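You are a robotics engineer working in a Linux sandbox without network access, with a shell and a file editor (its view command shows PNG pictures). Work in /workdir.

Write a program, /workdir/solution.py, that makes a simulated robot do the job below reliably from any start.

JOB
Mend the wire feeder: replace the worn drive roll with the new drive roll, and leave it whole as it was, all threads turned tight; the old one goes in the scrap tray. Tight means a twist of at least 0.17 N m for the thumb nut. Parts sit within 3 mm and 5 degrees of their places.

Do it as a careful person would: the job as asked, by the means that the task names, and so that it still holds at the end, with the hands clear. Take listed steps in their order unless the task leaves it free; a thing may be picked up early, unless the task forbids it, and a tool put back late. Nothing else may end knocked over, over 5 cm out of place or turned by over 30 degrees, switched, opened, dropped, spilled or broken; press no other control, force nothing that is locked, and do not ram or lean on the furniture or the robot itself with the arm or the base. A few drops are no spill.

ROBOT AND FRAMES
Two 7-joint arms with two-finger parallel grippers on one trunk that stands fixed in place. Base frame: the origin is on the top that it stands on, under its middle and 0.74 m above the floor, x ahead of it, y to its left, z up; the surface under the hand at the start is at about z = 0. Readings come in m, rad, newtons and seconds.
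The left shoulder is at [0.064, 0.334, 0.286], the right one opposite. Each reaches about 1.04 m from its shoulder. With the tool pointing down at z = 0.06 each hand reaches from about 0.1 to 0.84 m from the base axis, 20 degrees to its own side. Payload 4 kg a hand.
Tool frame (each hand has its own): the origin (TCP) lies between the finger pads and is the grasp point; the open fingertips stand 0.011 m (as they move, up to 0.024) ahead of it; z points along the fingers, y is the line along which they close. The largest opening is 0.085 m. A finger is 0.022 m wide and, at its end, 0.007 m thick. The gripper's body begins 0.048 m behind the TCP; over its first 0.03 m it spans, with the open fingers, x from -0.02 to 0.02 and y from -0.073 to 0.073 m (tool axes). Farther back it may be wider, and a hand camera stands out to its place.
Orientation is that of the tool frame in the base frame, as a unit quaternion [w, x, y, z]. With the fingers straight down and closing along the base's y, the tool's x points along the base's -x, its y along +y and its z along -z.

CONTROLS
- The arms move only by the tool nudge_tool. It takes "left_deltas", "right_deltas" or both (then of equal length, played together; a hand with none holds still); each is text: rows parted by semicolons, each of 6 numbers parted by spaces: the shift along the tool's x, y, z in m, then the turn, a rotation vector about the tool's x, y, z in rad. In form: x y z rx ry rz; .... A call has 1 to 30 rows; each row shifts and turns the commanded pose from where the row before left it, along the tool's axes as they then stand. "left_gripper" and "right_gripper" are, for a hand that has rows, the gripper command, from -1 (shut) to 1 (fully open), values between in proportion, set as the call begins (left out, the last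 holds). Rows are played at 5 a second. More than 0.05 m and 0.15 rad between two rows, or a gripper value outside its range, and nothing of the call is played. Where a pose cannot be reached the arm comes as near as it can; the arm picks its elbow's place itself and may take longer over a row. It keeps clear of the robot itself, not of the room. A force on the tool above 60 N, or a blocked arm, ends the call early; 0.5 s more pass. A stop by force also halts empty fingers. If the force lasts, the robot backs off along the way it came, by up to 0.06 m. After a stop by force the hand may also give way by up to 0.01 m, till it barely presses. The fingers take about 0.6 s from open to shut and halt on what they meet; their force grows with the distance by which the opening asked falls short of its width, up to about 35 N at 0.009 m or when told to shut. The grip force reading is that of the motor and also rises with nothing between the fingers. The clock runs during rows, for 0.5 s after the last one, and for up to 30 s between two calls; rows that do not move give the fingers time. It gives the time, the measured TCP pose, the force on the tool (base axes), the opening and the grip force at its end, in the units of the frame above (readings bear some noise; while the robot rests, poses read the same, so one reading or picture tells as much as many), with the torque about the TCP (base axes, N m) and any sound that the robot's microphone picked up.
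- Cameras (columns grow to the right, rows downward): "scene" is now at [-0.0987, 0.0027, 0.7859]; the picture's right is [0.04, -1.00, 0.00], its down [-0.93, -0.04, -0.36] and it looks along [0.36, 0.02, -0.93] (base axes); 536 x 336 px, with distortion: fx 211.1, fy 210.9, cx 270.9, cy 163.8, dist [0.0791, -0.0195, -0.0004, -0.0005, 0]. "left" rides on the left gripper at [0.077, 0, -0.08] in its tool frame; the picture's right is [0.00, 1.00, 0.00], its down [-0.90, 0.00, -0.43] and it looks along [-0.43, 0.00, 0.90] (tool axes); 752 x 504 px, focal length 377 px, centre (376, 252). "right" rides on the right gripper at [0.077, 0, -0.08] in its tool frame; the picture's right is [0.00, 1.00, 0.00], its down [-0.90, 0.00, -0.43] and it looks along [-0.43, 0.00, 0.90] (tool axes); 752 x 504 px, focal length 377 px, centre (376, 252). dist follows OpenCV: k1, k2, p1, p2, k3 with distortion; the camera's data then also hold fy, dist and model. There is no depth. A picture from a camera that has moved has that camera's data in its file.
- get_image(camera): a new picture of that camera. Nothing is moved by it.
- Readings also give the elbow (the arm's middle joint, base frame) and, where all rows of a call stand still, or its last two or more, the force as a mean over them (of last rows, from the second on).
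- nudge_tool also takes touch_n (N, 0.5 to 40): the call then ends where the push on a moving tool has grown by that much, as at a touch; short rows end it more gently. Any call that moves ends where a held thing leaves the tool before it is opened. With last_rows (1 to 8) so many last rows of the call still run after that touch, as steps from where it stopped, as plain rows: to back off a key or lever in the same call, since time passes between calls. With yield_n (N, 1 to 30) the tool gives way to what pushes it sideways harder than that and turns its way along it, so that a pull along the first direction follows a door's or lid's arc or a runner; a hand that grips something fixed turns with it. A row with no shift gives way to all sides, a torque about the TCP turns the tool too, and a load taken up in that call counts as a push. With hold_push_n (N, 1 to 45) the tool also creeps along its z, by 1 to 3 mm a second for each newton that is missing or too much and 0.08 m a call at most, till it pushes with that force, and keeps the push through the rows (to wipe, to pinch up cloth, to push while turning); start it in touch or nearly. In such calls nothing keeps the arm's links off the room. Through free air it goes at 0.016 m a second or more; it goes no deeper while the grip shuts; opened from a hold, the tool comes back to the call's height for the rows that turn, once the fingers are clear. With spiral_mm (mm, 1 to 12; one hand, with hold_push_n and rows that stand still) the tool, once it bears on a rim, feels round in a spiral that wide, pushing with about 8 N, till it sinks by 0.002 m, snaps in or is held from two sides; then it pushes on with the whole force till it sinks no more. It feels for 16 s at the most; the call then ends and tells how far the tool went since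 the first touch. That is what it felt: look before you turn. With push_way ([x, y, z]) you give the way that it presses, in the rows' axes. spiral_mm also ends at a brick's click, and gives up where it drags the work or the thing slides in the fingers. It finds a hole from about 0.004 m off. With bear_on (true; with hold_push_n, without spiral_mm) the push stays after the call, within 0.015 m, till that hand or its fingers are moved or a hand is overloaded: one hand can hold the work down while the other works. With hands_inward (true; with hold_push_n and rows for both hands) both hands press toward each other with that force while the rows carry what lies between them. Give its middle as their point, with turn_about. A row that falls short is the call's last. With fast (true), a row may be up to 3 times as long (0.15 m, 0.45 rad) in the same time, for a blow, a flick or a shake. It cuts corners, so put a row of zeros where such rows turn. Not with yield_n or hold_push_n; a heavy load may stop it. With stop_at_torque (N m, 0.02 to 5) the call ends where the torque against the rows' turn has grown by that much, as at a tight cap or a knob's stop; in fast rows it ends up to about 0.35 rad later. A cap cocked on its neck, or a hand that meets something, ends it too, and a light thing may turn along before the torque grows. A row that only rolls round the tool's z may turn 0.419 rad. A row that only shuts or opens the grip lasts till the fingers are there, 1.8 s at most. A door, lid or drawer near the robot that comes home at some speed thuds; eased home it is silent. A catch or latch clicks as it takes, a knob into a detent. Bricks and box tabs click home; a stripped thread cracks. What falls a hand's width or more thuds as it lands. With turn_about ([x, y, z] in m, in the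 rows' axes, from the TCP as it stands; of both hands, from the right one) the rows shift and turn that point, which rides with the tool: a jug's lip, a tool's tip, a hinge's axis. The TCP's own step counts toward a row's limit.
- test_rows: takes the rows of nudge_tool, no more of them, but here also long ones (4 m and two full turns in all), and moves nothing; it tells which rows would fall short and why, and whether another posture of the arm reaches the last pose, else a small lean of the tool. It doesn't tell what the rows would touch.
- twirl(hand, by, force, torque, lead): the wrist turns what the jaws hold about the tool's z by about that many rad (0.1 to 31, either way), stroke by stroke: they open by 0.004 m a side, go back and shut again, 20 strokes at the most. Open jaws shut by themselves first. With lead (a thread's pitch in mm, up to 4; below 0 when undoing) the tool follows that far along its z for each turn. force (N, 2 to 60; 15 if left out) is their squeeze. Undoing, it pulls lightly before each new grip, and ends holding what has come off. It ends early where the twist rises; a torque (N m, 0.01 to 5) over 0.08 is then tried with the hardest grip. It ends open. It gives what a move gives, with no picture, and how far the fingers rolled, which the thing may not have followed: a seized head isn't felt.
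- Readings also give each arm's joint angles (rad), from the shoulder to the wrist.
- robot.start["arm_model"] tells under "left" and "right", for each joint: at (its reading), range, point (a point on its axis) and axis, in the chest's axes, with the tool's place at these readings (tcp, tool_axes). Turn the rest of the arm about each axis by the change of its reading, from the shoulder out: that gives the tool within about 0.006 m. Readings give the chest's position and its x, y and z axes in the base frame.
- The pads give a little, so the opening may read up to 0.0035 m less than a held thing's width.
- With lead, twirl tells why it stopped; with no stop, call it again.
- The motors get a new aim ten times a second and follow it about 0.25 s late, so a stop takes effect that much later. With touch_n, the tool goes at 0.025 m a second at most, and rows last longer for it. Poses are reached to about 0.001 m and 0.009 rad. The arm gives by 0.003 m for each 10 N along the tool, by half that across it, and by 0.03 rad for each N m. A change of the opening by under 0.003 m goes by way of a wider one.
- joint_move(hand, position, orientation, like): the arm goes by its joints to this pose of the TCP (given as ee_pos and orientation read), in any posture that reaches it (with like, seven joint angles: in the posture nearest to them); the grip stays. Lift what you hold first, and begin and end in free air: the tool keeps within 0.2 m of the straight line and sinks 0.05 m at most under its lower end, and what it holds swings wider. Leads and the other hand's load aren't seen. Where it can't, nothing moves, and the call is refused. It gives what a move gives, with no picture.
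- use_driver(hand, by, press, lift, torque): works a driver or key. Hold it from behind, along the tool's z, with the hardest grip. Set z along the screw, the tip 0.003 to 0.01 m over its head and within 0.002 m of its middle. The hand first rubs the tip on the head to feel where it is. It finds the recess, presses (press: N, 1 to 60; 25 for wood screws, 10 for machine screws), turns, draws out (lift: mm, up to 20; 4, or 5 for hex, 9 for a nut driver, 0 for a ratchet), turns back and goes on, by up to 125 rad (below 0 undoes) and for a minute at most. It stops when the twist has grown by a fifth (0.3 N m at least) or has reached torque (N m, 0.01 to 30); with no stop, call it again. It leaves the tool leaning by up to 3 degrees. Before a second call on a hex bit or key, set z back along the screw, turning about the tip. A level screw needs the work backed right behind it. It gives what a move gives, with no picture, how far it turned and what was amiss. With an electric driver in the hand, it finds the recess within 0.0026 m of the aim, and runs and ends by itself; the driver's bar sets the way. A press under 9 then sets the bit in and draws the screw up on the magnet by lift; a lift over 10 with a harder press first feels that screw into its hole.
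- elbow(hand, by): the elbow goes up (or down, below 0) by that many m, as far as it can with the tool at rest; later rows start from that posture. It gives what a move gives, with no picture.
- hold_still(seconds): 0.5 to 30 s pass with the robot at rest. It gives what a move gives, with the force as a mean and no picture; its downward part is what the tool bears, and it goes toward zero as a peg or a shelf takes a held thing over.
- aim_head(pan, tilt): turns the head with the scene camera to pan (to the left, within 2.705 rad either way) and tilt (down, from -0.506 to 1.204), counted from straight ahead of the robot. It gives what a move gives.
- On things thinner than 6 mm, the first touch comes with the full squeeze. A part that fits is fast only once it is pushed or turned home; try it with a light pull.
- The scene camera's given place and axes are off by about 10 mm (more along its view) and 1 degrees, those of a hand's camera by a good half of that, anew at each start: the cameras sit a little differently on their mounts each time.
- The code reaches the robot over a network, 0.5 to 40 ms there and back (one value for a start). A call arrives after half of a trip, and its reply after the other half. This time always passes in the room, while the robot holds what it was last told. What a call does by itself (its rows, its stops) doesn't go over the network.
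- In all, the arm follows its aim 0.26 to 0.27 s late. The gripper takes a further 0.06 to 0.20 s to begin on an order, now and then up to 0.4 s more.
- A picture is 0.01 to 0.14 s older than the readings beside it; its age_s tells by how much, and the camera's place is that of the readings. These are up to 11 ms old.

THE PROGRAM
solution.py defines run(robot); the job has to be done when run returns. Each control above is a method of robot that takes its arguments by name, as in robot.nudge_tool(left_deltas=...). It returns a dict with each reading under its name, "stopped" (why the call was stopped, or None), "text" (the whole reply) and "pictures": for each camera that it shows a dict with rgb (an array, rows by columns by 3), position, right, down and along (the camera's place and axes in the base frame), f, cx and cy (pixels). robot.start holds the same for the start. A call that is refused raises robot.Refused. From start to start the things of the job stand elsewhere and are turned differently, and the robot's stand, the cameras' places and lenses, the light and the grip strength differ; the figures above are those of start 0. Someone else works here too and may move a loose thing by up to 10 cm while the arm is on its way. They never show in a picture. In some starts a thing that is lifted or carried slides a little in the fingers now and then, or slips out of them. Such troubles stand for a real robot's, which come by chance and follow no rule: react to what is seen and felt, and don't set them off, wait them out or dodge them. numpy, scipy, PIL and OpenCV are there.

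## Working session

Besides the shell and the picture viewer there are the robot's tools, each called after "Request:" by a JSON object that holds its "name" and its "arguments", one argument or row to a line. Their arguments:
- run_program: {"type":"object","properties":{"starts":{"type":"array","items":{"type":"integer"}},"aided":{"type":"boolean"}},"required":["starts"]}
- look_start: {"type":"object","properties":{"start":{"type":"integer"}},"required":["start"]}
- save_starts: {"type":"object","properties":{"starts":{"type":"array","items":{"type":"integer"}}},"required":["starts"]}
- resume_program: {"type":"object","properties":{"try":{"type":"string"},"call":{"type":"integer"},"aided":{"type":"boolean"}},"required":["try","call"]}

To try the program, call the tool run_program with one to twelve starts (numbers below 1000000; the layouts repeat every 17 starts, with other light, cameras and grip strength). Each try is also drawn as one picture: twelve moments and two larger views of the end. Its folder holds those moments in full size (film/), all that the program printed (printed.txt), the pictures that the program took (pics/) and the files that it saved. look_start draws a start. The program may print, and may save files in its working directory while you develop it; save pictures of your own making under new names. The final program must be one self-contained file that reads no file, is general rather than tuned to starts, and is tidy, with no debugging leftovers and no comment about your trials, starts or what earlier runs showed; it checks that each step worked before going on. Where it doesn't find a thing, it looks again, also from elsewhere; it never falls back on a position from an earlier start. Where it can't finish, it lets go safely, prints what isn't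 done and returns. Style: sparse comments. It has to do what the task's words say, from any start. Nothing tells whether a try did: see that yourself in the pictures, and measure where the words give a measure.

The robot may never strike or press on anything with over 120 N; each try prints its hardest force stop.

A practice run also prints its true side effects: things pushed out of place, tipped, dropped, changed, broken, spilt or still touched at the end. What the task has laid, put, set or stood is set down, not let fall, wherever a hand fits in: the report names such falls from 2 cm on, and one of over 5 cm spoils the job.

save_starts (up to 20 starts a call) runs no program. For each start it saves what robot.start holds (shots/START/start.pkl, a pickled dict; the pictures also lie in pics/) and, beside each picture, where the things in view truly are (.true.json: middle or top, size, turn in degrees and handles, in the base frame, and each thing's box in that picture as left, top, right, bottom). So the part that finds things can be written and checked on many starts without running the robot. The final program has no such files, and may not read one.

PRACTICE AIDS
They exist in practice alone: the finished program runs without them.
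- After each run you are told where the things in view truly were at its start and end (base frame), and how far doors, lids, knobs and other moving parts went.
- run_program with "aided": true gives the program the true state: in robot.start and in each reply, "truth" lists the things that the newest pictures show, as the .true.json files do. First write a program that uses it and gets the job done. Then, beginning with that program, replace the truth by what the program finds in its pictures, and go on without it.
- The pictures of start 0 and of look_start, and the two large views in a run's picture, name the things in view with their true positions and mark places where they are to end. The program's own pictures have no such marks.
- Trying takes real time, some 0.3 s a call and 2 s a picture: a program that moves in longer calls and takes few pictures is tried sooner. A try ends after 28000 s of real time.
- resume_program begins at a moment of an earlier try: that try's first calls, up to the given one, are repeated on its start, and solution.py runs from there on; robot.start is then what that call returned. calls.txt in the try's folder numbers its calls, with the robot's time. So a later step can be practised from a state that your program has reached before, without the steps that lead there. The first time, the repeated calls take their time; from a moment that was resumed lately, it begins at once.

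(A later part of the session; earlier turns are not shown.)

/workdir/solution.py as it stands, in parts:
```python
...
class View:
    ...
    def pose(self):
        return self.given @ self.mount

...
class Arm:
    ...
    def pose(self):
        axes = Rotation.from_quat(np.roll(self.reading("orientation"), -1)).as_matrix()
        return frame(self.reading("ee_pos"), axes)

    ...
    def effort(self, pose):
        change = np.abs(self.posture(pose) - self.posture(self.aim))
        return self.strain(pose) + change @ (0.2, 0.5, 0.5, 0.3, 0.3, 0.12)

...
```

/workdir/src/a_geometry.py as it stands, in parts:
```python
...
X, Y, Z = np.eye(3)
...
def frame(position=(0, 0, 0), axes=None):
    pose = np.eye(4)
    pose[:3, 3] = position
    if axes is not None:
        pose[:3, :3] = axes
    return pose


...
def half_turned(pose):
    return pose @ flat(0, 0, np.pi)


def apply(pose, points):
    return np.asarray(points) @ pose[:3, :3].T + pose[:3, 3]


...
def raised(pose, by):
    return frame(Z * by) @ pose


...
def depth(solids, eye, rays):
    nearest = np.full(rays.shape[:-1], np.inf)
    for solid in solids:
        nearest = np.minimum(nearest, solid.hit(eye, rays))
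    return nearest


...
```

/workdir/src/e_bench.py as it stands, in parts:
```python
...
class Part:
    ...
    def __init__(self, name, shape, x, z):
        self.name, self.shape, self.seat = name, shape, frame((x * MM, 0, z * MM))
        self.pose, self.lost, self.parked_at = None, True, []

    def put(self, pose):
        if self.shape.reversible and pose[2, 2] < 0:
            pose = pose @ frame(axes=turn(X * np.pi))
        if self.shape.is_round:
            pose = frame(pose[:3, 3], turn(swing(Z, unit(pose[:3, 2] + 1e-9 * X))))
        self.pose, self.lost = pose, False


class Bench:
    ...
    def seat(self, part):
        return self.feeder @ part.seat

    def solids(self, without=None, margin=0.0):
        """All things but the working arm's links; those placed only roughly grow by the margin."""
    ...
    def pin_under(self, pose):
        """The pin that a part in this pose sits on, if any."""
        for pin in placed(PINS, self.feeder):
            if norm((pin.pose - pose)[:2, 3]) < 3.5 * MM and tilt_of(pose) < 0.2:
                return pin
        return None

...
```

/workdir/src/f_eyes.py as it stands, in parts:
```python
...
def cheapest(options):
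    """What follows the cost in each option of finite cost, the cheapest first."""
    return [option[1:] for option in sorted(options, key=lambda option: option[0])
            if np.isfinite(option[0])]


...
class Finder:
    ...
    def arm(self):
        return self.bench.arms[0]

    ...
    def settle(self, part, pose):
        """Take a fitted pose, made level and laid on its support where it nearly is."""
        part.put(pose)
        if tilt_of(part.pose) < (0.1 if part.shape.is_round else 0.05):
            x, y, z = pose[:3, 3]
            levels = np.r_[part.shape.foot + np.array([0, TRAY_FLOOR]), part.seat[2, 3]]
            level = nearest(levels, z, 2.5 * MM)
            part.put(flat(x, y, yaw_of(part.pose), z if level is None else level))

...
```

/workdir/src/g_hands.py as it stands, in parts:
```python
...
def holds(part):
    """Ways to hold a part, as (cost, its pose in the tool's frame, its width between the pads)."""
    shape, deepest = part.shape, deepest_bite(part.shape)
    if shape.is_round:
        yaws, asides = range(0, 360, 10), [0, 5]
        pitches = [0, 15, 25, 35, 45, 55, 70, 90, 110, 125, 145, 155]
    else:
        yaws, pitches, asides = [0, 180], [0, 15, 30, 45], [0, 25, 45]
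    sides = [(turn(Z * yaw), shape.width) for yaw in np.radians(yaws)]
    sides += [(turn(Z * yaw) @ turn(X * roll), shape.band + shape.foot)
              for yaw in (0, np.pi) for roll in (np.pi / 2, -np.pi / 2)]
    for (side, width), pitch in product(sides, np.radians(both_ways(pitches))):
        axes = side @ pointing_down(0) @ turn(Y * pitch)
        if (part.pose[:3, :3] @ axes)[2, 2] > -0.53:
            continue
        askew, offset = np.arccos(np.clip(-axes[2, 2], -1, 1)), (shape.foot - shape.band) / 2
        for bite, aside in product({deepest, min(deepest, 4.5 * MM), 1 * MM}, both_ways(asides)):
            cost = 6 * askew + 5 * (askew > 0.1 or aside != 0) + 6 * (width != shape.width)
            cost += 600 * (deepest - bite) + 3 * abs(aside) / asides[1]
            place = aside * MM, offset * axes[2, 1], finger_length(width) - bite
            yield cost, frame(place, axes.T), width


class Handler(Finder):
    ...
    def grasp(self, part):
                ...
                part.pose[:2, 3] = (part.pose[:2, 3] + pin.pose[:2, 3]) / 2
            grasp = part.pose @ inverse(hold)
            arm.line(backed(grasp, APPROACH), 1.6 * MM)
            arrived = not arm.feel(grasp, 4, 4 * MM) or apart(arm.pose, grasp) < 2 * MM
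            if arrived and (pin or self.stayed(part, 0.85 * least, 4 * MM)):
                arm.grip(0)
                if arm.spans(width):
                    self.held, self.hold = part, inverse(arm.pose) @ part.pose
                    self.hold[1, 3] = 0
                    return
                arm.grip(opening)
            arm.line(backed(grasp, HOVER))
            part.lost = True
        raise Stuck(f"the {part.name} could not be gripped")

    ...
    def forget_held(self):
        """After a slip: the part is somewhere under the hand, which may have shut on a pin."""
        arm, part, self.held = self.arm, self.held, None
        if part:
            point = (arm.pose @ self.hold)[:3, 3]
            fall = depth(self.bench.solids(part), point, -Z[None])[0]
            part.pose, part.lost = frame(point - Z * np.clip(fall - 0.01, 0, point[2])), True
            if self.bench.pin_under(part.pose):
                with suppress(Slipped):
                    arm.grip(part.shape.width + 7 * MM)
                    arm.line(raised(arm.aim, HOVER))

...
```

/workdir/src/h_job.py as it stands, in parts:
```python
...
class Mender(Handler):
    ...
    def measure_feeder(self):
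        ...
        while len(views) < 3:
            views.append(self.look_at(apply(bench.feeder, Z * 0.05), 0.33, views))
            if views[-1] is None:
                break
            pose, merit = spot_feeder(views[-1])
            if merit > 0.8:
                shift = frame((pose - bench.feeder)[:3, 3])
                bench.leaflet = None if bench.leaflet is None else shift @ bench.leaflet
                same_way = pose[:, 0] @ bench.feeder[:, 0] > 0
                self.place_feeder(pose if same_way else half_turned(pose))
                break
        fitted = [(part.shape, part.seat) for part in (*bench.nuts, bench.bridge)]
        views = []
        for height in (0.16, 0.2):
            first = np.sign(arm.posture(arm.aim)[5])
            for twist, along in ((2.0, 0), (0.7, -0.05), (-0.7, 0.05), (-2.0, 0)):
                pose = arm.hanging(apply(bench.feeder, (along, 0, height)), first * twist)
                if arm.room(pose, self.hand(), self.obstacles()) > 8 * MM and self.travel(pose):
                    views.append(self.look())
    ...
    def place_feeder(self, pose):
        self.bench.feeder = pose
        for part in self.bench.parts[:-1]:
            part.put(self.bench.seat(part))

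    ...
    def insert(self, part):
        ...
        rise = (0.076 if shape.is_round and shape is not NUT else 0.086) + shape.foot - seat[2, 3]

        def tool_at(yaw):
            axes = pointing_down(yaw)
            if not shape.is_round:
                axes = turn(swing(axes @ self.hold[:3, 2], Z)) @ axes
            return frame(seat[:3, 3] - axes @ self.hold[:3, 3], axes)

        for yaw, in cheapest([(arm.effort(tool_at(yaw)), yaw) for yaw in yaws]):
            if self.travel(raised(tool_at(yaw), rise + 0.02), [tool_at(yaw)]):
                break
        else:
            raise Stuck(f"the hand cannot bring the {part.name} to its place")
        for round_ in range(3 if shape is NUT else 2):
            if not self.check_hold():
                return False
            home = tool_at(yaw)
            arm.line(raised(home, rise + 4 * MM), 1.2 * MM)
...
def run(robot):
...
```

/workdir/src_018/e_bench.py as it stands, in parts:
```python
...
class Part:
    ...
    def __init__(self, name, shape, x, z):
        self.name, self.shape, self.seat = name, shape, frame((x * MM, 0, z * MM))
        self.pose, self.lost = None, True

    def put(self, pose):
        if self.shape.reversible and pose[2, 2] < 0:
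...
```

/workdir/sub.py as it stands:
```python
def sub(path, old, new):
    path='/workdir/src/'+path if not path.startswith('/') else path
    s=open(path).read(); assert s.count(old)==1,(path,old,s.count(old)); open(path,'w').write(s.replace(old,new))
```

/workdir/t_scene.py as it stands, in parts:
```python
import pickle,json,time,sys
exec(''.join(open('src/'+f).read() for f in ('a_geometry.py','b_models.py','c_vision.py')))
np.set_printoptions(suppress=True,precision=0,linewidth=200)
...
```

Request:
{"name": "run_program", "arguments": {
  "starts": [58,59,60,61,62,63,64,65,66,67,68,69]
}}

```text
start 58: the program ran to its end; ended at 825 s after 396 calls; force stops 0; side effects: none; picture: runs/026_start58/film.png
truly, at the start (base frame, m): new drive roll middle [0.148, -0.043, 0.006], turned -144.0 degrees; bearing bridge middle [0.226, -0.198, 0.072], turned -45.0 degrees; thumb nut middle [0.187, -0.159, 0.085], turned -45.0 degrees; thumb nut middle [0.265, -0.237, 0.085], turned -45.0 degrees; worn drive roll middle [0.226, -0.198, 0.048], turned -45.0 degrees; scrap top [0.41, -0.382, 0.004], turned -42.0 degrees; leaflet middle [0.453, -0.017, 0.133], turned -43.0 degrees; scrap tray middle [0.41, -0.382, 0.015], turned -42.0 degrees
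truly, at the end (base frame, m): new drive roll middle [0.226, -0.198, 0.048], turned 142.0 degrees; spacer collar middle [0.226, -0.198, 0.06], turned -43.0 degrees; bearing bridge middle [0.226, -0.197, 0.071], turned -45.0 degrees; thumb nut middle [0.187, -0.159, 0.085], turned -55.0 degrees; thumb nut middle [0.265, -0.237, 0.085], turned 163.0 degrees; worn drive roll middle [0.412, -0.379, 0.01], turned -25.0 degrees; scrap top [0.41, -0.382, 0.004], turned -42.0 degrees; leaflet middle [0.453, -0.017, 0.133], turned -43.0 degrees; scrap tray middle [0.41, -0.382, 0.015], turned -42.0 degrees
The second thumb nut is tight: it bore at least 0.29 N m.
The first thumb nut is tight: it bore at least 0.25 N m.
The feeder is mended.

start 59: the program ran to its end; ended at 886 s after 423 calls; force stops 0; side effects: none; picture: runs/026_start59/film.png
truly, at the start (base frame, m): new drive roll middle [0.019, 0.125, 0.006], turned 175.0 degrees; bearing bridge middle [0.262, -0.092, 0.072], turned -45.0 degrees; thumb nut middle [0.223, -0.053, 0.085], turned -45.0 degrees; thumb nut middle [0.3, -0.131, 0.085], turned -45.0 degrees; worn drive roll middle [0.262, -0.092, 0.048], turned -45.0 degrees; scrap top [0.445, -0.276, 0.004], turned -42.0 degrees; leaflet middle [0.5, 0.087, 0.133], turned -45.0 degrees; scrap tray middle [0.445, -0.276, 0.015], turned -42.0 degrees
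truly, at the end (base frame, m): new drive roll middle [0.262, -0.092, 0.048], turned -127.0 degrees; spacer collar middle [0.262, -0.092, 0.06], turned -53.0 degrees; bearing bridge middle [0.263, -0.092, 0.071], turned -45.0 degrees; thumb nut middle [0.223, -0.053, 0.085], turned 165.0 degrees; thumb nut middle [0.3, -0.131, 0.085], turned 134.0 degrees; worn drive roll middle [0.432, -0.258, 0.01], turned 17.0 degrees; scrap top [0.445, -0.276, 0.004], turned -42.0 degrees; leaflet middle [0.5, 0.087, 0.133], turned -45.0 degrees; scrap tray middle [0.445, -0.276, 0.015], turned -42.0 degrees
The second thumb nut is tight: it bore at least 0.22 N m.
The first thumb nut is tight: it bore at least 0.31 N m.
The feeder is mended.

start 60: the program ran to its end; ended at 835 s after 394 calls; force stops 0; side effects: none; picture: runs/026_start60/film.png
truly, at the start (base frame, m): new drive roll middle [0.256, 0.18, 0.006], turned 136.0 degrees; bearing bridge middle [0.22, -0.15, 0.072], turned -90.0 degrees; thumb nut middle [0.22, -0.095, 0.085], turned -90.0 degrees; thumb nut middle [0.22, -0.205, 0.085], turned -90.0 degrees; worn drive roll middle [0.22, -0.15, 0.048], turned -90.0 degrees; scrap top [0.22, -0.41, 0.004], turned -87.0 degrees; leaflet middle [0.483, -0.041, 0.133], turned -93.0 degrees; scrap tray middle [0.22, -0.41, 0.015], turned -87.0 degrees
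truly, at the end (base frame, m): new drive roll middle [0.22, -0.15, 0.048], turned 163.0 degrees; spacer collar middle [0.22, -0.15, 0.06], turned -73.0 degrees; bearing bridge middle [0.22, -0.15, 0.071], turned -90.0 degrees; thumb nut middle [0.22, -0.095, 0.085], turned -55.0 degrees; thumb nut middle [0.22, -0.205, 0.085], turned -116.0 degrees; worn drive roll middle [0.222, -0.404, 0.01], turned -158.0 degrees; scrap top [0.22, -0.41, 0.004], turned -87.0 degrees; leaflet middle [0.483, -0.041, 0.133], turned -93.0 degrees; scrap tray middle [0.22, -0.41, 0.015], turned -87.0 degrees
The second thumb nut is tight: it bore at least 0.25 N m.
The first thumb nut is tight: it bore at least 0.27 N m.
The feeder is mended.

start 61: the program ran to its end; ended at 881 s after 412 calls; force stops 0; side effects: none; picture: runs/026_start61/film.png
truly, at the start (base frame, m): new drive roll middle [0.146, -0.005, 0.006], turned -38.0 degrees; bearing bridge middle [0.262, -0.163, 0.072], turned -45.0 degrees; thumb nut middle [0.223, -0.124, 0.085], turned -45.0 degrees; thumb nut middle [0.301, -0.202, 0.085], turned -45.0 degrees; worn drive roll middle [0.262, -0.163, 0.048], turned -45.0 degrees; scrap top [0.445, -0.346, 0.004], turned -42.0 degrees; leaflet middle [0.441, -0.077, 0.133], turned -45.0 degrees; scrap tray middle [0.445, -0.346, 0.015], turned -42.0 degrees
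truly, at the end (base frame, m): new drive roll middle [0.262, -0.163, 0.048], turned 167.0 degrees; bearing bridge middle [0.262, -0.163, 0.071], turned -45.0 degrees; thumb nut middle [0.223, -0.124, 0.085], turned 159.0 degrees; thumb nut middle [0.301, -0.202, 0.085], turned 142.0 degrees; worn drive roll middle [0.422, -0.326, 0.01], turned -19.0 degrees; scrap top [0.445, -0.346, 0.004], turned -42.0 degrees; leaflet middle [0.441, -0.077, 0.133], turned -45.0 degrees; scrap tray middle [0.445, -0.346, 0.015], turned -42.0 degrees
Trying again: a part slipped out of the fingers.
The second thumb nut is tight: it bore at least 0.25 N m.
The first thumb nut is tight: it bore at least 0.29 N m.
The feeder is mended.

start 62: the program ran to its end; ended at 813 s after 364 calls; force stops 0; side effects: none; picture: runs/026_start62/film.png
truly, at the start (base frame, m): new drive roll middle [0.17, -0.033, 0.006], turned -83.0 degrees; spacer collar middle [0.332, -0.163, 0.06], turned -45.0 degrees; bearing bridge middle [0.332, -0.163, 0.072], turned -45.0 degrees; thumb nut middle [0.293, -0.124, 0.085], turned -45.0 degrees; thumb nut middle [0.371, -0.202, 0.085], turned -45.0 degrees; worn drive roll middle [0.332, -0.163, 0.048], turned -45.0 degrees; scrap top [0.516, -0.347, 0.004], turned -42.0 degrees; leaflet middle [0.534, 0.047, 0.133], turned -50.0 degrees; scrap tray middle [0.516, -0.347, 0.015], turned -42.0 degrees
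truly, at the end (base frame, m): new drive roll middle [0.332, -0.163, 0.048], turned -168.0 degrees; spacer collar middle [0.332, -0.163, 0.06], turned -37.0 degrees; bearing bridge middle [0.333, -0.163, 0.071], turned -45.0 degrees; thumb nut middle [0.293, -0.124, 0.085], turned 25.0 degrees; thumb nut middle [0.371, -0.202, 0.085], turned 137.0 degrees; worn drive roll middle [0.519, -0.349, 0.01], turned -73.0 degrees; scrap top [0.516, -0.347, 0.004], turned -42.0 degrees; leaflet middle [0.534, 0.047, 0.133], turned -50.0 degrees; scrap tray middle [0.516, -0.347, 0.015], turned -42.0 degrees
The second thumb nut is tight: it bore at least 0.32 N m.
The first thumb nut is tight: it bore at least 0.26 N m.
The feeder is mended.

start 63: the program ran to its end; ended at 870 s after 396 calls; force stops 0; side effects: none; picture: runs/026_start63/film.png
truly, at the start (base frame, m): new drive roll middle [0.546, 0.476, 0.006], turned 166.0 degrees; spacer collar middle [0.403, 0.233, 0.06], turned -135.0 degrees; bearing bridge middle [0.403, 0.233, 0.072], turned -135.0 degrees; thumb nut middle [0.442, 0.272, 0.085], turned -135.0 degrees; thumb nut middle [0.364, 0.194, 0.085], turned -135.0 degrees; worn drive roll middle [0.403, 0.233, 0.048], turned -135.0 degrees; scrap top [0.219, 0.049, 0.004], turned -132.0 degrees; scrap tray middle [0.219, 0.049, 0.015], turned -132.0 degrees; leaflet middle [0.669, 0.139, 0.133], turned -118.0 degrees
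truly, at the end (base frame, m): new drive roll middle [0.403, 0.234, 0.048], turned 131.0 degrees; spacer collar middle [0.403, 0.234, 0.06], turned -132.0 degrees; bearing bridge middle [0.404, 0.234, 0.071], turned -135.0 degrees; thumb nut middle [0.442, 0.272, 0.085], turned 145.0 degrees; thumb nut middle [0.364, 0.194, 0.085], turned 170.0 degrees; worn drive roll middle [0.221, 0.047, 0.01], turned 174.0 degrees; scrap top [0.219, 0.049, 0.004], turned -132.0 degrees; leaflet middle [0.669, 0.139, 0.133], turned -118.0 degrees; scrap tray middle [0.219, 0.049, 0.015], turned -132.0 degrees
Trying again: the second thumb nut is jammed.
The second thumb nut is tight: it bore at least 0.29 N m.
The first thumb nut is tight: it bore at least 0.25 N m.
The feeder is mended.

start 64: the program ran to its end; ended at 858 s after 394 calls; force stops 0; side effects: none; picture: runs/026_start64/film.png
truly, at the start (base frame, m): new drive roll middle [0.23, 0.087, 0.006], turned -125.0 degrees; bearing bridge middle [0.262, -0.092, 0.072], turned -45.0 degrees; thumb nut middle [0.223, -0.053, 0.085], turned -45.0 degrees; thumb nut middle [0.3, -0.131, 0.085], turned -45.0 degrees; worn drive roll middle [0.262, -0.092, 0.048], turned -45.0 degrees; scrap top [0.445, -0.276, 0.004], turned -42.0 degrees; leaflet middle [0.523, 0.034, 0.133], turned -49.0 degrees; scrap tray middle [0.445, -0.276, 0.015], turned -42.0 degrees
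truly, at the end (base frame, m): new drive roll middle [0.262, -0.092, 0.048], turned 120.0 degrees; spacer collar middle [0.261, -0.092, 0.06], turned -58.0 degrees; bearing bridge middle [0.261, -0.092, 0.071], turned -44.0 degrees; thumb nut middle [0.223, -0.053, 0.085], turned 174.0 degrees; thumb nut middle [0.3, -0.131, 0.085], turned 141.0 degrees; worn drive roll middle [0.429, -0.258, 0.01], turned -108.0 degrees; scrap top [0.445, -0.276, 0.004], turned -42.0 degrees; leaflet middle [0.523, 0.034, 0.133], turned -49.0 degrees; scrap tray middle [0.445, -0.276, 0.015], turned -42.0 degrees
The second thumb nut is tight: it bore at least 0.30 N m.
The first thumb nut is tight: it bore at least 0.22 N m.
The feeder is mended.

start 65: the program ran to its end; ended at 899 s after 431 calls; force stops 0; side effects: none; picture: runs/026_start65/film.png
truly, at the start (base frame, m): new drive roll middle [0.25, -0.044, 0.006], turned -100.0 degrees; bearing bridge middle [0.22, -0.2, 0.072], turned -90.0 degrees; thumb nut middle [0.22, -0.145, 0.085], turned -90.0 degrees; thumb nut middle [0.22, -0.255, 0.085], turned -90.0 degrees; worn drive roll middle [0.22, -0.2, 0.048], turned -90.0 degrees; leaflet middle [0.486, -0.068, 0.133], turned -108.0 degrees; scrap tray middle [0.22, -0.46, 0.015], turned -87.0 degrees
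truly, at the end (base frame, m): new drive roll middle [0.22, -0.2, 0.048], turned -90.0 degrees; spacer collar middle [0.22, -0.2, 0.06], turned -72.0 degrees; bearing bridge middle [0.219, -0.199, 0.071], turned -90.0 degrees; thumb nut middle [0.22, -0.145, 0.085], turned 9.0 degrees; thumb nut middle [0.22, -0.255, 0.085], turned -135.0 degrees; worn drive roll middle [0.221, -0.458, 0.01], turned -114.0 degrees; scrap top [0.22, -0.46, 0.004], turned -87.0 degrees; scrap tray middle [0.22, -0.46, 0.015], turned -87.0 degrees; leaflet middle [0.486, -0.068, 0.133], turned -108.0 degrees
The second thumb nut is tight: it bore at least 0.23 N m.
The first thumb nut is tight: it bore at least 0.37 N m.
The feeder is mended.

start 66: the program ran to its end; ended at 864 s after 402 calls; force stops 0; side effects: none; picture: runs/026_start66/film.png
truly, at the start (base frame, m): new drive roll middle [0.147, 0.12, 0.006], turned -39.0 degrees; bearing bridge middle [0.262, -0.092, 0.072], turned -45.0 degrees; thumb nut middle [0.223, -0.053, 0.085], turned -45.0 degrees; thumb nut middle [0.3, -0.131, 0.085], turned -45.0 degrees; worn drive roll middle [0.262, -0.092, 0.048], turned -45.0 degrees; scrap top [0.445, -0.276, 0.004], turned -42.0 degrees; leaflet middle [0.472, 0.062, 0.133], turned -36.0 degrees; scrap tray middle [0.445, -0.276, 0.015], turned -42.0 degrees
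truly, at the end (base frame, m): new drive roll middle [0.262, -0.092, 0.048], turned -63.0 degrees; spacer collar middle [0.262, -0.092, 0.06], turned -48.0 degrees; bearing bridge middle [0.262, -0.092, 0.071], turned -45.0 degrees; thumb nut middle [0.223, -0.053, 0.085], turned -97.0 degrees; thumb nut middle [0.3, -0.131, 0.085], turned -98.0 degrees; worn drive roll middle [0.447, -0.275, 0.01], turned -83.0 degrees; scrap top [0.445, -0.276, 0.004], turned -42.0 degrees; leaflet middle [0.472, 0.062, 0.133], turned -36.0 degrees; scrap tray middle [0.445, -0.276, 0.015], turned -42.0 degrees
The second thumb nut is tight: it bore at least 0.28 N m.
The first thumb nut is tight: it bore at least 0.25 N m.
The feeder is mended.

start 67: the program ran to its end; ended at 842 s after 390 calls; force stops 0; side effects: none; picture: runs/026_start67/film.png
truly, at the start (base frame, m): new drive roll middle [0.065, -0.134, 0.006], turned 123.0 degrees; bearing bridge middle [0.262, -0.163, 0.072], turned -45.0 degrees; thumb nut middle [0.223, -0.124, 0.085], turned -45.0 degrees; thumb nut middle [0.3, -0.202, 0.085], turned -45.0 degrees; worn drive roll middle [0.262, -0.163, 0.048], turned -45.0 degrees; scrap top [0.445, -0.347, 0.004], turned -42.0 degrees; leaflet middle [0.414, 0.01, 0.133], turned -51.0 degrees; scrap tray middle [0.445, -0.347, 0.015], turned -42.0 degrees
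truly, at the end (base frame, m): new drive roll middle [0.261, -0.163, 0.048], turned 88.0 degrees; spacer collar middle [0.261, -0.163, 0.06], turned -50.0 degrees; bearing bridge middle [0.262, -0.163, 0.071], turned -46.0 degrees; thumb nut middle [0.223, -0.124, 0.085], turned -55.0 degrees; thumb nut middle [0.3, -0.202, 0.085], turned 157.0 degrees; worn drive roll middle [0.422, -0.33, 0.01], turned 15.0 degrees; scrap top [0.445, -0.347, 0.004], turned -42.0 degrees; leaflet middle [0.414, 0.01, 0.133], turned -51.0 degrees; scrap tray middle [0.445, -0.347, 0.015], turned -42.0 degrees
The second thumb nut is tight: it bore at least 0.28 N m.
The first thumb nut is tight: it bore at least 0.27 N m.
The feeder is mended.

start 68: the program ran to its end; ended at 866 s after 418 calls; force stops 0; side effects: none; picture: runs/026_start68/film.png
truly, at the start (base frame, m): new drive roll middle [0.325, 0.197, 0.006], turned 49.0 degrees; bearing bridge middle [0.22, -0.15, 0.072], turned -90.0 degrees; thumb nut middle [0.22, -0.095, 0.085], turned -90.0 degrees; thumb nut middle [0.22, -0.205, 0.085], turned -90.0 degrees; worn drive roll middle [0.22, -0.15, 0.048], turned -90.0 degrees; scrap top [0.22, -0.41, 0.004], turned -87.0 degrees; leaflet middle [0.498, -0.108, 0.133], turned -101.0 degrees; scrap tray middle [0.22, -0.41, 0.015], turned -87.0 degrees
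truly, at the end (base frame, m): new drive roll middle [0.22, -0.15, 0.048], turned 15.0 degrees; spacer collar middle [0.22, -0.15, 0.06], turned -64.0 degrees; bearing bridge middle [0.219, -0.15, 0.071], turned 90.0 degrees; thumb nut middle [0.22, -0.095, 0.085], turned -71.0 degrees; thumb nut middle [0.22, -0.205, 0.085], turned -99.0 degrees; worn drive roll middle [0.22, -0.405, 0.01], turned -113.0 degrees; scrap top [0.22, -0.41, 0.004], turned -87.0 degrees; leaflet middle [0.498, -0.108, 0.133], turned -101.0 degrees; scrap tray middle [0.22, -0.41, 0.015], turned -87.0 degrees
Trying again: a part slipped out of the fingers.
Trying again: a part slipped out of the fingers.
Trying again: a part slipped out of the fingers.
The second thumb nut is tight: it bore at least 0.31 N m.
The first thumb nut is tight: it bore at least 0.27 N m.
The feeder is mended.

start 69: the program ran to its end; ended at 896 s after 416 calls; force stops 0; side effects: none; picture: runs/026_start69/film.png
truly, at the start (base frame, m): new drive roll middle [0.045, 0.154, 0.006], turned 94.0 degrees; bearing bridge middle [0.262, -0.092, 0.072], turned -45.0 degrees; thumb nut middle [0.223, -0.053, 0.085], turned -45.0 degrees; thumb nut middle [0.3, -0.131, 0.085], turned -45.0 degrees; worn drive roll middle [0.262, -0.092, 0.048], turned -45.0 degrees; scrap top [0.445, -0.276, 0.004], turned -42.0 degrees; leaflet middle [0.5, 0.109, 0.133], turned -50.0 degrees; scrap tray middle [0.445, -0.276, 0.015], turned -42.0 degrees
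truly, at the end (base frame, m): new drive roll middle [0.262, -0.092, 0.048], turned 161.0 degrees; spacer collar middle [0.262, -0.092, 0.06], turned -53.0 degrees; bearing bridge middle [0.261, -0.092, 0.071], turned 135.0 degrees; thumb nut middle [0.223, -0.053, 0.085], turned -168.0 degrees; thumb nut middle [0.3, -0.131, 0.085], turned 148.0 degrees; worn drive roll middle [0.452, -0.266, 0.01], turned -64.0 degrees; scrap top [0.445, -0.276, 0.004], turned -42.0 degrees; leaflet middle [0.5, 0.109, 0.133], turned -50.0 degrees; scrap tray middle [0.445, -0.276, 0.015], turned -42.0 degrees
The second thumb nut is tight: it bore at least 0.27 N m.
The first thumb nut is tight: it bore at least 0.24 N m.
The feeder is mended.
```

```bash
cd /workdir; ls runs/026_start61 runs/026_start61/pics | head -150 | tr '\n' ' '; cat pk.py; cat runs/026_start63/printed.txt; head -c 1500 runs/026_start63/calls.txt
```

```text
runs/026_start61: calls.txt film film.png pics printed.txt solution.py  runs/026_start61/pics: 000_left.json 000_left.png 000_right.json 000_right.png 000_scene.json 000_scene.png 002_scene.json 002_scene.png 008_left.json 008_left.png 012_left.json 012_left.png 015_left.json 015_left.png 019_left.json 019_left.png 022_left.json 022_left.png 027_left.json 027_left.png 031_left.json 031_left.png 035_left.json 035_left.png 108_left.json 108_left.png 115_left.json 115_left.png 118_left.json 118_left.png 177_left.json 177_left.png 184_left.json 184_left.png 187_left.json 187_left.png 192_left.json 192_left.png 199_left.json 199_left.png 202_left.json 202_left.png 208_left.json 208_left.png 214_left.json 214_left.png 217_left.json 217_left.png 221_left.json 221_left.png 226_left.json 226_left.png 231_left.json 231_left.png 234_left.json 234_left.png 238_left.json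 238_left.png 241_left.json 241_left.png 244_left.json 244_left.png 247_left.json 247_left.png 251_left.json 251_left.png 254_left.json 254_left.png 257_left.json 257_left.png 260_left.json 260_left.png 263_left.json 263_left.png 268_left.json 268_left.png 271_left.json 271_left.png 274_left.json 274_left.png 277_left.json 277_left.png 280_left.json 280_left.png 286_left.json 286_left.png 289_left.json 289_left.png 292_left.json 292_left.png 295_left.json 295_left.png 300_left.json 300_left.png 305_left.json 305_left.png 308_left.json 308_left.png 311_left.json 311_left.png 314_left.json 314_left.png 317_left.json 317_left.png 323_left.json 323_left.png 327_left.json 327_left.png 330_left.json 330_left.png 333_left.json 333_left.png 336_left.json 336_left.png 393_left.json 393_left.png 396_left.json 396_left.png 399_left.json 399_left.png 402_left.json 402_left.png 405_left.json 405_left.png 461_left.json 461_left.png 464_left.json 464_left.png import sys,glob,re,os
from PIL import Image,ImageDraw
def picfile(run,n):
    ids=[int(l.split()[0]) for l in open(run+'/calls.log') if ' get_i ' in l]
    fs=sorted(f for f in glob.glob(run+'/pics/*.png') if not os.path.basename(f).startswith('000'))
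    assert len(fs)==len(ids),(len(fs),len(ids))
    return fs[ids.index(n)]
if __name__=='__main__':
    cols,sc=int(sys.argv[1]),float(sys.argv[2]);ims=[]
    for a in sys.argv[3:]:
        if not a.isdigit(): run='runs/'+a;continue
        im=Image.open(picfile(run,int(a))).convert('RGB').resize((int(752*sc),int(504*sc)));ImageDraw.Draw(im).text((4,4),run[5:]+' '+a,fill=(0,255,0));ims.append(im)
    w,h=ims[0].size;M=Image.new('RGB',(w*cols,h*-(-len(ims)//cols)))
    for i,im in enumerate(ims): M.paste(im,(i%cols*w,i//cols*h))
    M.save('pics/m.png')
Trying again: the second thumb nut is jammed.
The second thumb nut is tight: it bore at least 0.29 N m.
The first thumb nut is tight: it bore at least 0.25 N m.
The feeder is mended.
1 1.1 s aim_head
2 1.1 s get_image
3 4.7 s test_rows
4 11.5 s nudge_tool
5 13.6 s nudge_tool
6 14.0 s test_rows
7 20.5 s nudge_tool
8 21.5 s nudge_tool
9 21.6 s get_image
10 22.1 s test_rows
11 26.9 s nudge_tool
12 27.0 s get_image
13 27.1 s test_rows
14 30.3 s nudge_tool
15 30.3 s get_image
16 30.5 s test_rows
17 34.3 s nudge_tool
18 34.4 s get_image
19 34.5 s test_rows
20 37.7 s nudge_tool
21 37.7 s get_image
22 41.6 s test_rows
23 45.8 s nudge_tool
24 45.9 s get_image
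25 46.3 s test_rows
26 50.0 s nudge_tool
27 50.1 s get_image
28 50.5 s test_rows
29 52.7 s nudge_tool
30 52.8 s get_image
31 54.2 s test_rows
32 58.2 s nudge_tool
33 58.2 s get_image
34 59.9 s nudge_tool
35 61.7 s nudge_tool
36 63.1 s nudge_tool
37 64.5 s nudge_tool
38 67.2 s nudge_tool
39 68.4 s nudge_tool
40 74.0 s nudge_tool
41 75.6 s nudge_tool
42 80.5 s nudge_tool
43 81.9 s nudge_tool
44 87.6 s nudge_tool
45 89.2 s nudge_tool
46 94.2 s nudge_tool
47 95.5 s nudge_tool
48 101.1 s nudge_tool
49 102.7 s nudge_tool
50 107.7 s nudge_tool
51 108.8 s nudge_tool
52 114.4 s nudge_tool
53 116.0 s nudge_tool
54 121.0 s nudge_tool
55 122.4 s nudge_tool
56 127.9 s nudge_tool
57 129.5 s nudge_tool
58 134.5 s nudge_tool
59 135.9 s nudge_tool
60 141.4 s nudge_tool
61 143.2 s nudge_tool
62 148.2 s nudge_tool
63 149.4 s nudge_tool
64 150.8 s nudge_tool
65 156.3 s nudge_tool
66 157.9 s nudge_tool
67 162.9 s nudge_tool
68 164.3 s nudge_tool
69 169.8 s nudge_tool
70 171.2 s nudge_tool
71 176.2 s nudge_tool
72 177.5 s nudge_to
```

View /workdir/runs/026_start61/film.png

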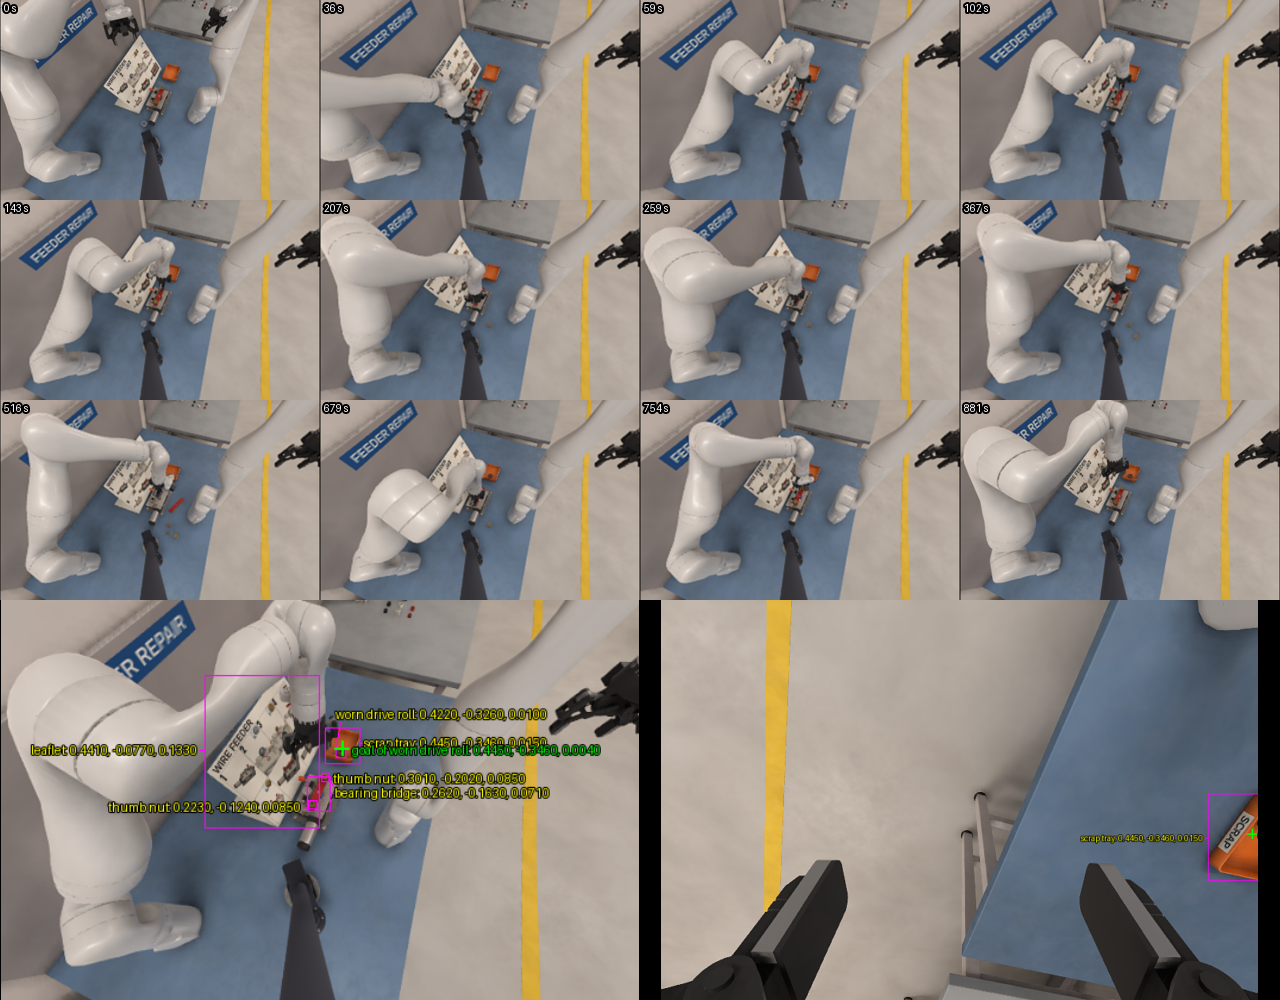

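```bash
cd /workdir && cat > pf.py <<'EOF'
import sys,glob
from PIL import Image,ImageDraw
cols,sc=int(sys.argv[1]),float(sys.argv[2]);ims=[]
for a in sys.argv[3:]:
    if not a.lstrip('-').isdigit(): run='runs/'+a;continue
    f=sorted(glob.glob(run+'/pics/*.png'))[int(a)] if a[0]=='-' else glob.glob(run+'/pics/%03d_*.png'%int(a))[0]
    im=Image.open(f).convert('RGB').resize((int(752*sc),int(504*sc)));ImageDraw.Draw(im).text((4,4),run[5:]+' '+f.split('/')[-1],fill=(0,255,0));ims.append(im)
w,h=ims[0].size;M=Image.new('RGB',(w*cols,h*-(-len(ims)//cols)))
for i,im in enumerate(ims): M.paste(im,(i%cols*w,i//cols*h))
M.save('pics/m.png')
EOF
python3 pf.py 3 0.6 026_start61 295 300 314 317 405 461; ls runs/026_start63/pics | grep png | tr '\n' ' '; awk '$1>245 && $1<320 {printf "%s:%s:%s ", $1,$2,substr($4,1,1)}' runs/026_start63/calls.txt
```

```text
000_left.png 000_right.png 000_scene.png 002_scene.png 011_left.png 015_left.png 018_left.png 022_left.png 025_left.png 029_left.png 033_left.png 036_left.png 040_left.png 097_left.png 104_left.png 107_left.png 166_left.png 173_left.png 176_left.png 183_left.png 189_left.png 192_left.png 198_left.png 204_left.png 208_left.png 211_left.png 216_left.png 219_left.png 224_left.png 227_left.png 230_left.png 233_left.png 236_left.png 242_left.png 245_left.png 249_left.png 252_left.png 256_left.png 261_left.png 264_left.png 268_left.png 271_left.png 275_left.png 281_left.png 284_left.png 287_left.png 296_left.png 299_left.png 302_left.png 305_left.png 308_left.png 312_left.png 315_left.png 373_left.png 376_left.png 379_left.png 382_left.png 385_left.png 442_left.png 445_left.png 246:535.1:n 247:535.2:g 248:536.9:n 249:539.1:n 250:540.2:n 251:541.4:n 252:543.2:n 253:543.5:t 254:546.2:n 255:546.3:g 256:546.7:t 257:548.8:n 258:548.9:g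 259:551.0:t 260:556.4:n 261:556.5:g 262:565.7:t 263:568.5:n 264:568.5:g 265:570.3:n 266:572.1:n 267:572.1:g 268:573.8:n 269:576.6:n 270:576.7:g 271:577.2:t 272:582.2:n 273:582.2:g 274:584.0:n 275:585.1:n 276:586.9:n 277:587.6:n 278:593.6:n 279:595.2:n 280:596.0:n 281:597.8:n 282:602.7:n 283:603.9:n 284:608.5:n 285:610.1:n 286:615.0:n 287:616.2:n 288:620.8:n 289:622.0:n 290:626.9:n 291:628.3:n 292:632.9:n 293:634.0:n 294:639.0:n 295:640.4:n 296:645.0:n 297:646.8:n 298:651.7:n 299:652.9:n 300:654.3:n 301:658.9:n 302:660.6:n 303:665.6:n 304:667.0:n 305:671.6:n 306:672.9:n 307:677.9:n 308:679.1:n 309:683.6:n 310:685.2:n 311:690.2:n 312:691.4:n 313:692.8:n 314:697.3:n 315:698.5:n 316:703.5:n 317:704.9:n 318:706.1:n 319:707.3:n 
```

View /workdir/pics/m.png

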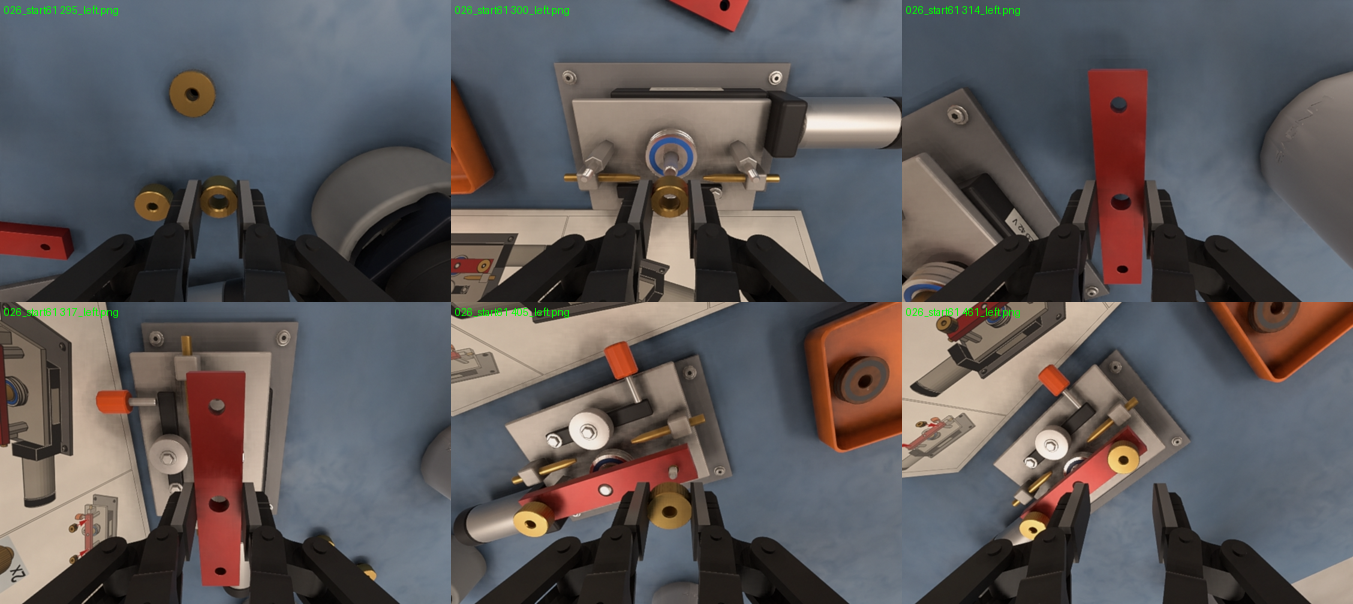

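```bash
cd /workdir && python3 pf.py 3 0.6 026_start61 305 026_start63 284 287 296 299 305;  awk '$1>238 && $1<262 {printf "%s:%s:%s ", $1,$2,substr($4,1,1)}' runs/026_start63/calls.txt
```

```text
239:525.8:n 240:527.5:n 241:527.6:g 242:528.4:t 243:531.6:n 244:531.6:g 245:533.4:n 246:535.1:n 247:535.2:g 248:536.9:n 249:539.1:n 250:540.2:n 251:541.4:n 252:543.2:n 253:543.5:t 254:546.2:n 255:546.3:g 256:546.7:t 257:548.8:n 258:548.9:g 259:551.0:t 260:556.4:n 261:556.5:g 
```

View /workdir/pics/m.png

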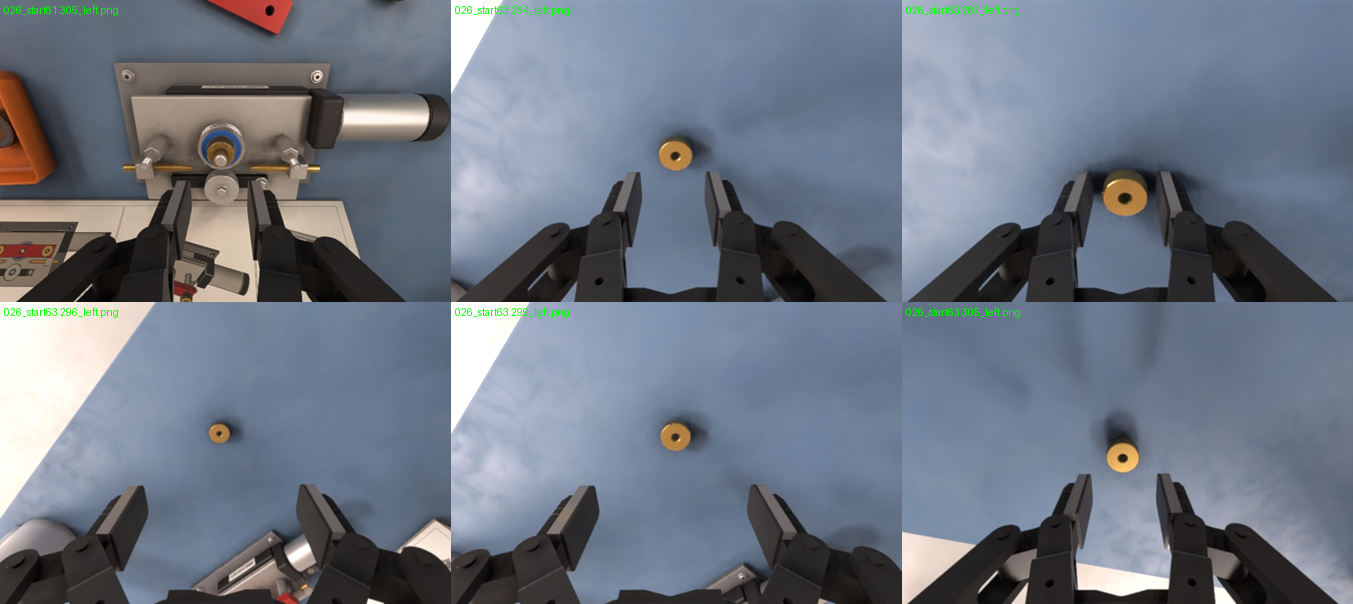

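```bash
cd /workdir && cat > e.py <<'EOF'
from sub import sub
sub('e_bench.py', '''        self.pose, self.lost, self.parked_at = None, True, []
''', '''        self.pose, self.lost = None, True
        self.parked_at, self.grip_way = [], 0
''')
sub('f_eyes.py', '''        """Take a fitted pose, made level and laid on its support where it nearly is."""
        part.put(pose)
''', '''        """Take a fitted pose, made level and laid on its support where it nearly is."""
        part.put(pose if part.shape.is_round else headed_like(part.pose, pose))
''')
sub('a_geometry.py', '''def apply(pose, points):
''', '''def headed_like(other, pose):
    return pose if pose[:, 0] @ other[:, 0] > 0 else half_turned(pose)


def apply(pose, points):
''')
sub('h_job.py', '''                same_way = pose[:, 0] @ bench.feeder[:, 0] > 0
                self.place_feeder(pose if same_way else half_turned(pose))
''', '''                self.place_feeder(headed_like(bench.feeder, pose))
''')
sub('g_hands.py', '''            point = (arm.pose @ self.hold)[:3, 3]
            fall = depth(self.bench.solids(part), point, -Z[None])[0]
            part.pose, part.lost = frame(point - Z * np.clip(fall - 0.01, 0, point[2])), True
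            if self.bench.pin_under(part.pose):
''', '''            pose = arm.pose @ self.hold
            fall = depth(self.bench.solids(part), pose[:3, 3], -Z[None])[0]
            part.pose, part.lost = raised(pose, -np.clip(fall - 0.01, 0, pose[2, 3])), True
            if self.bench.pin_under(pose):
''')
sub('g_hands.py', '''            cost += 600 * (deepest - bite) + 3 * abs(aside) / asides[1]
''', '''            cost += 600 * (deepest - bite) + 3 * abs(aside) / asides[1]
            cost += 4 * (part.grip_way * axes[0, 0] < 0)
''')
sub('g_hands.py', '''                    self.hold[1, 3] = 0
''', '''                    self.hold[1, 3] = 0
                    if pin and not part.shape.is_round:
                        part.grip_way = hold[0, 0]
''')
sub('h_job.py', '''        for yaw, in cheapest([(arm.effort(tool_at(yaw)), yaw) for yaw in yaws]):
''', '''        def cost(tool):
            end_for_end = not shape.is_round and (tool @ self.hold)[:, 0] @ seat[:, 0] < 0
            return arm.effort(tool) + 10 * end_for_end

        for yaw, in cheapest([(cost(tool_at(yaw)), yaw) for yaw in yaws]):
''')
EOF
python3 e.py && ./build.sh && cat > crash.txt <<'EOF'

_run2 = run
def run(robot):
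    _run2(robot); sys.tracebacklimit = 0; raise SystemError('experiment')
EOF
cat crash.txt >> solution.py
```

```text
2011 solution.py
```

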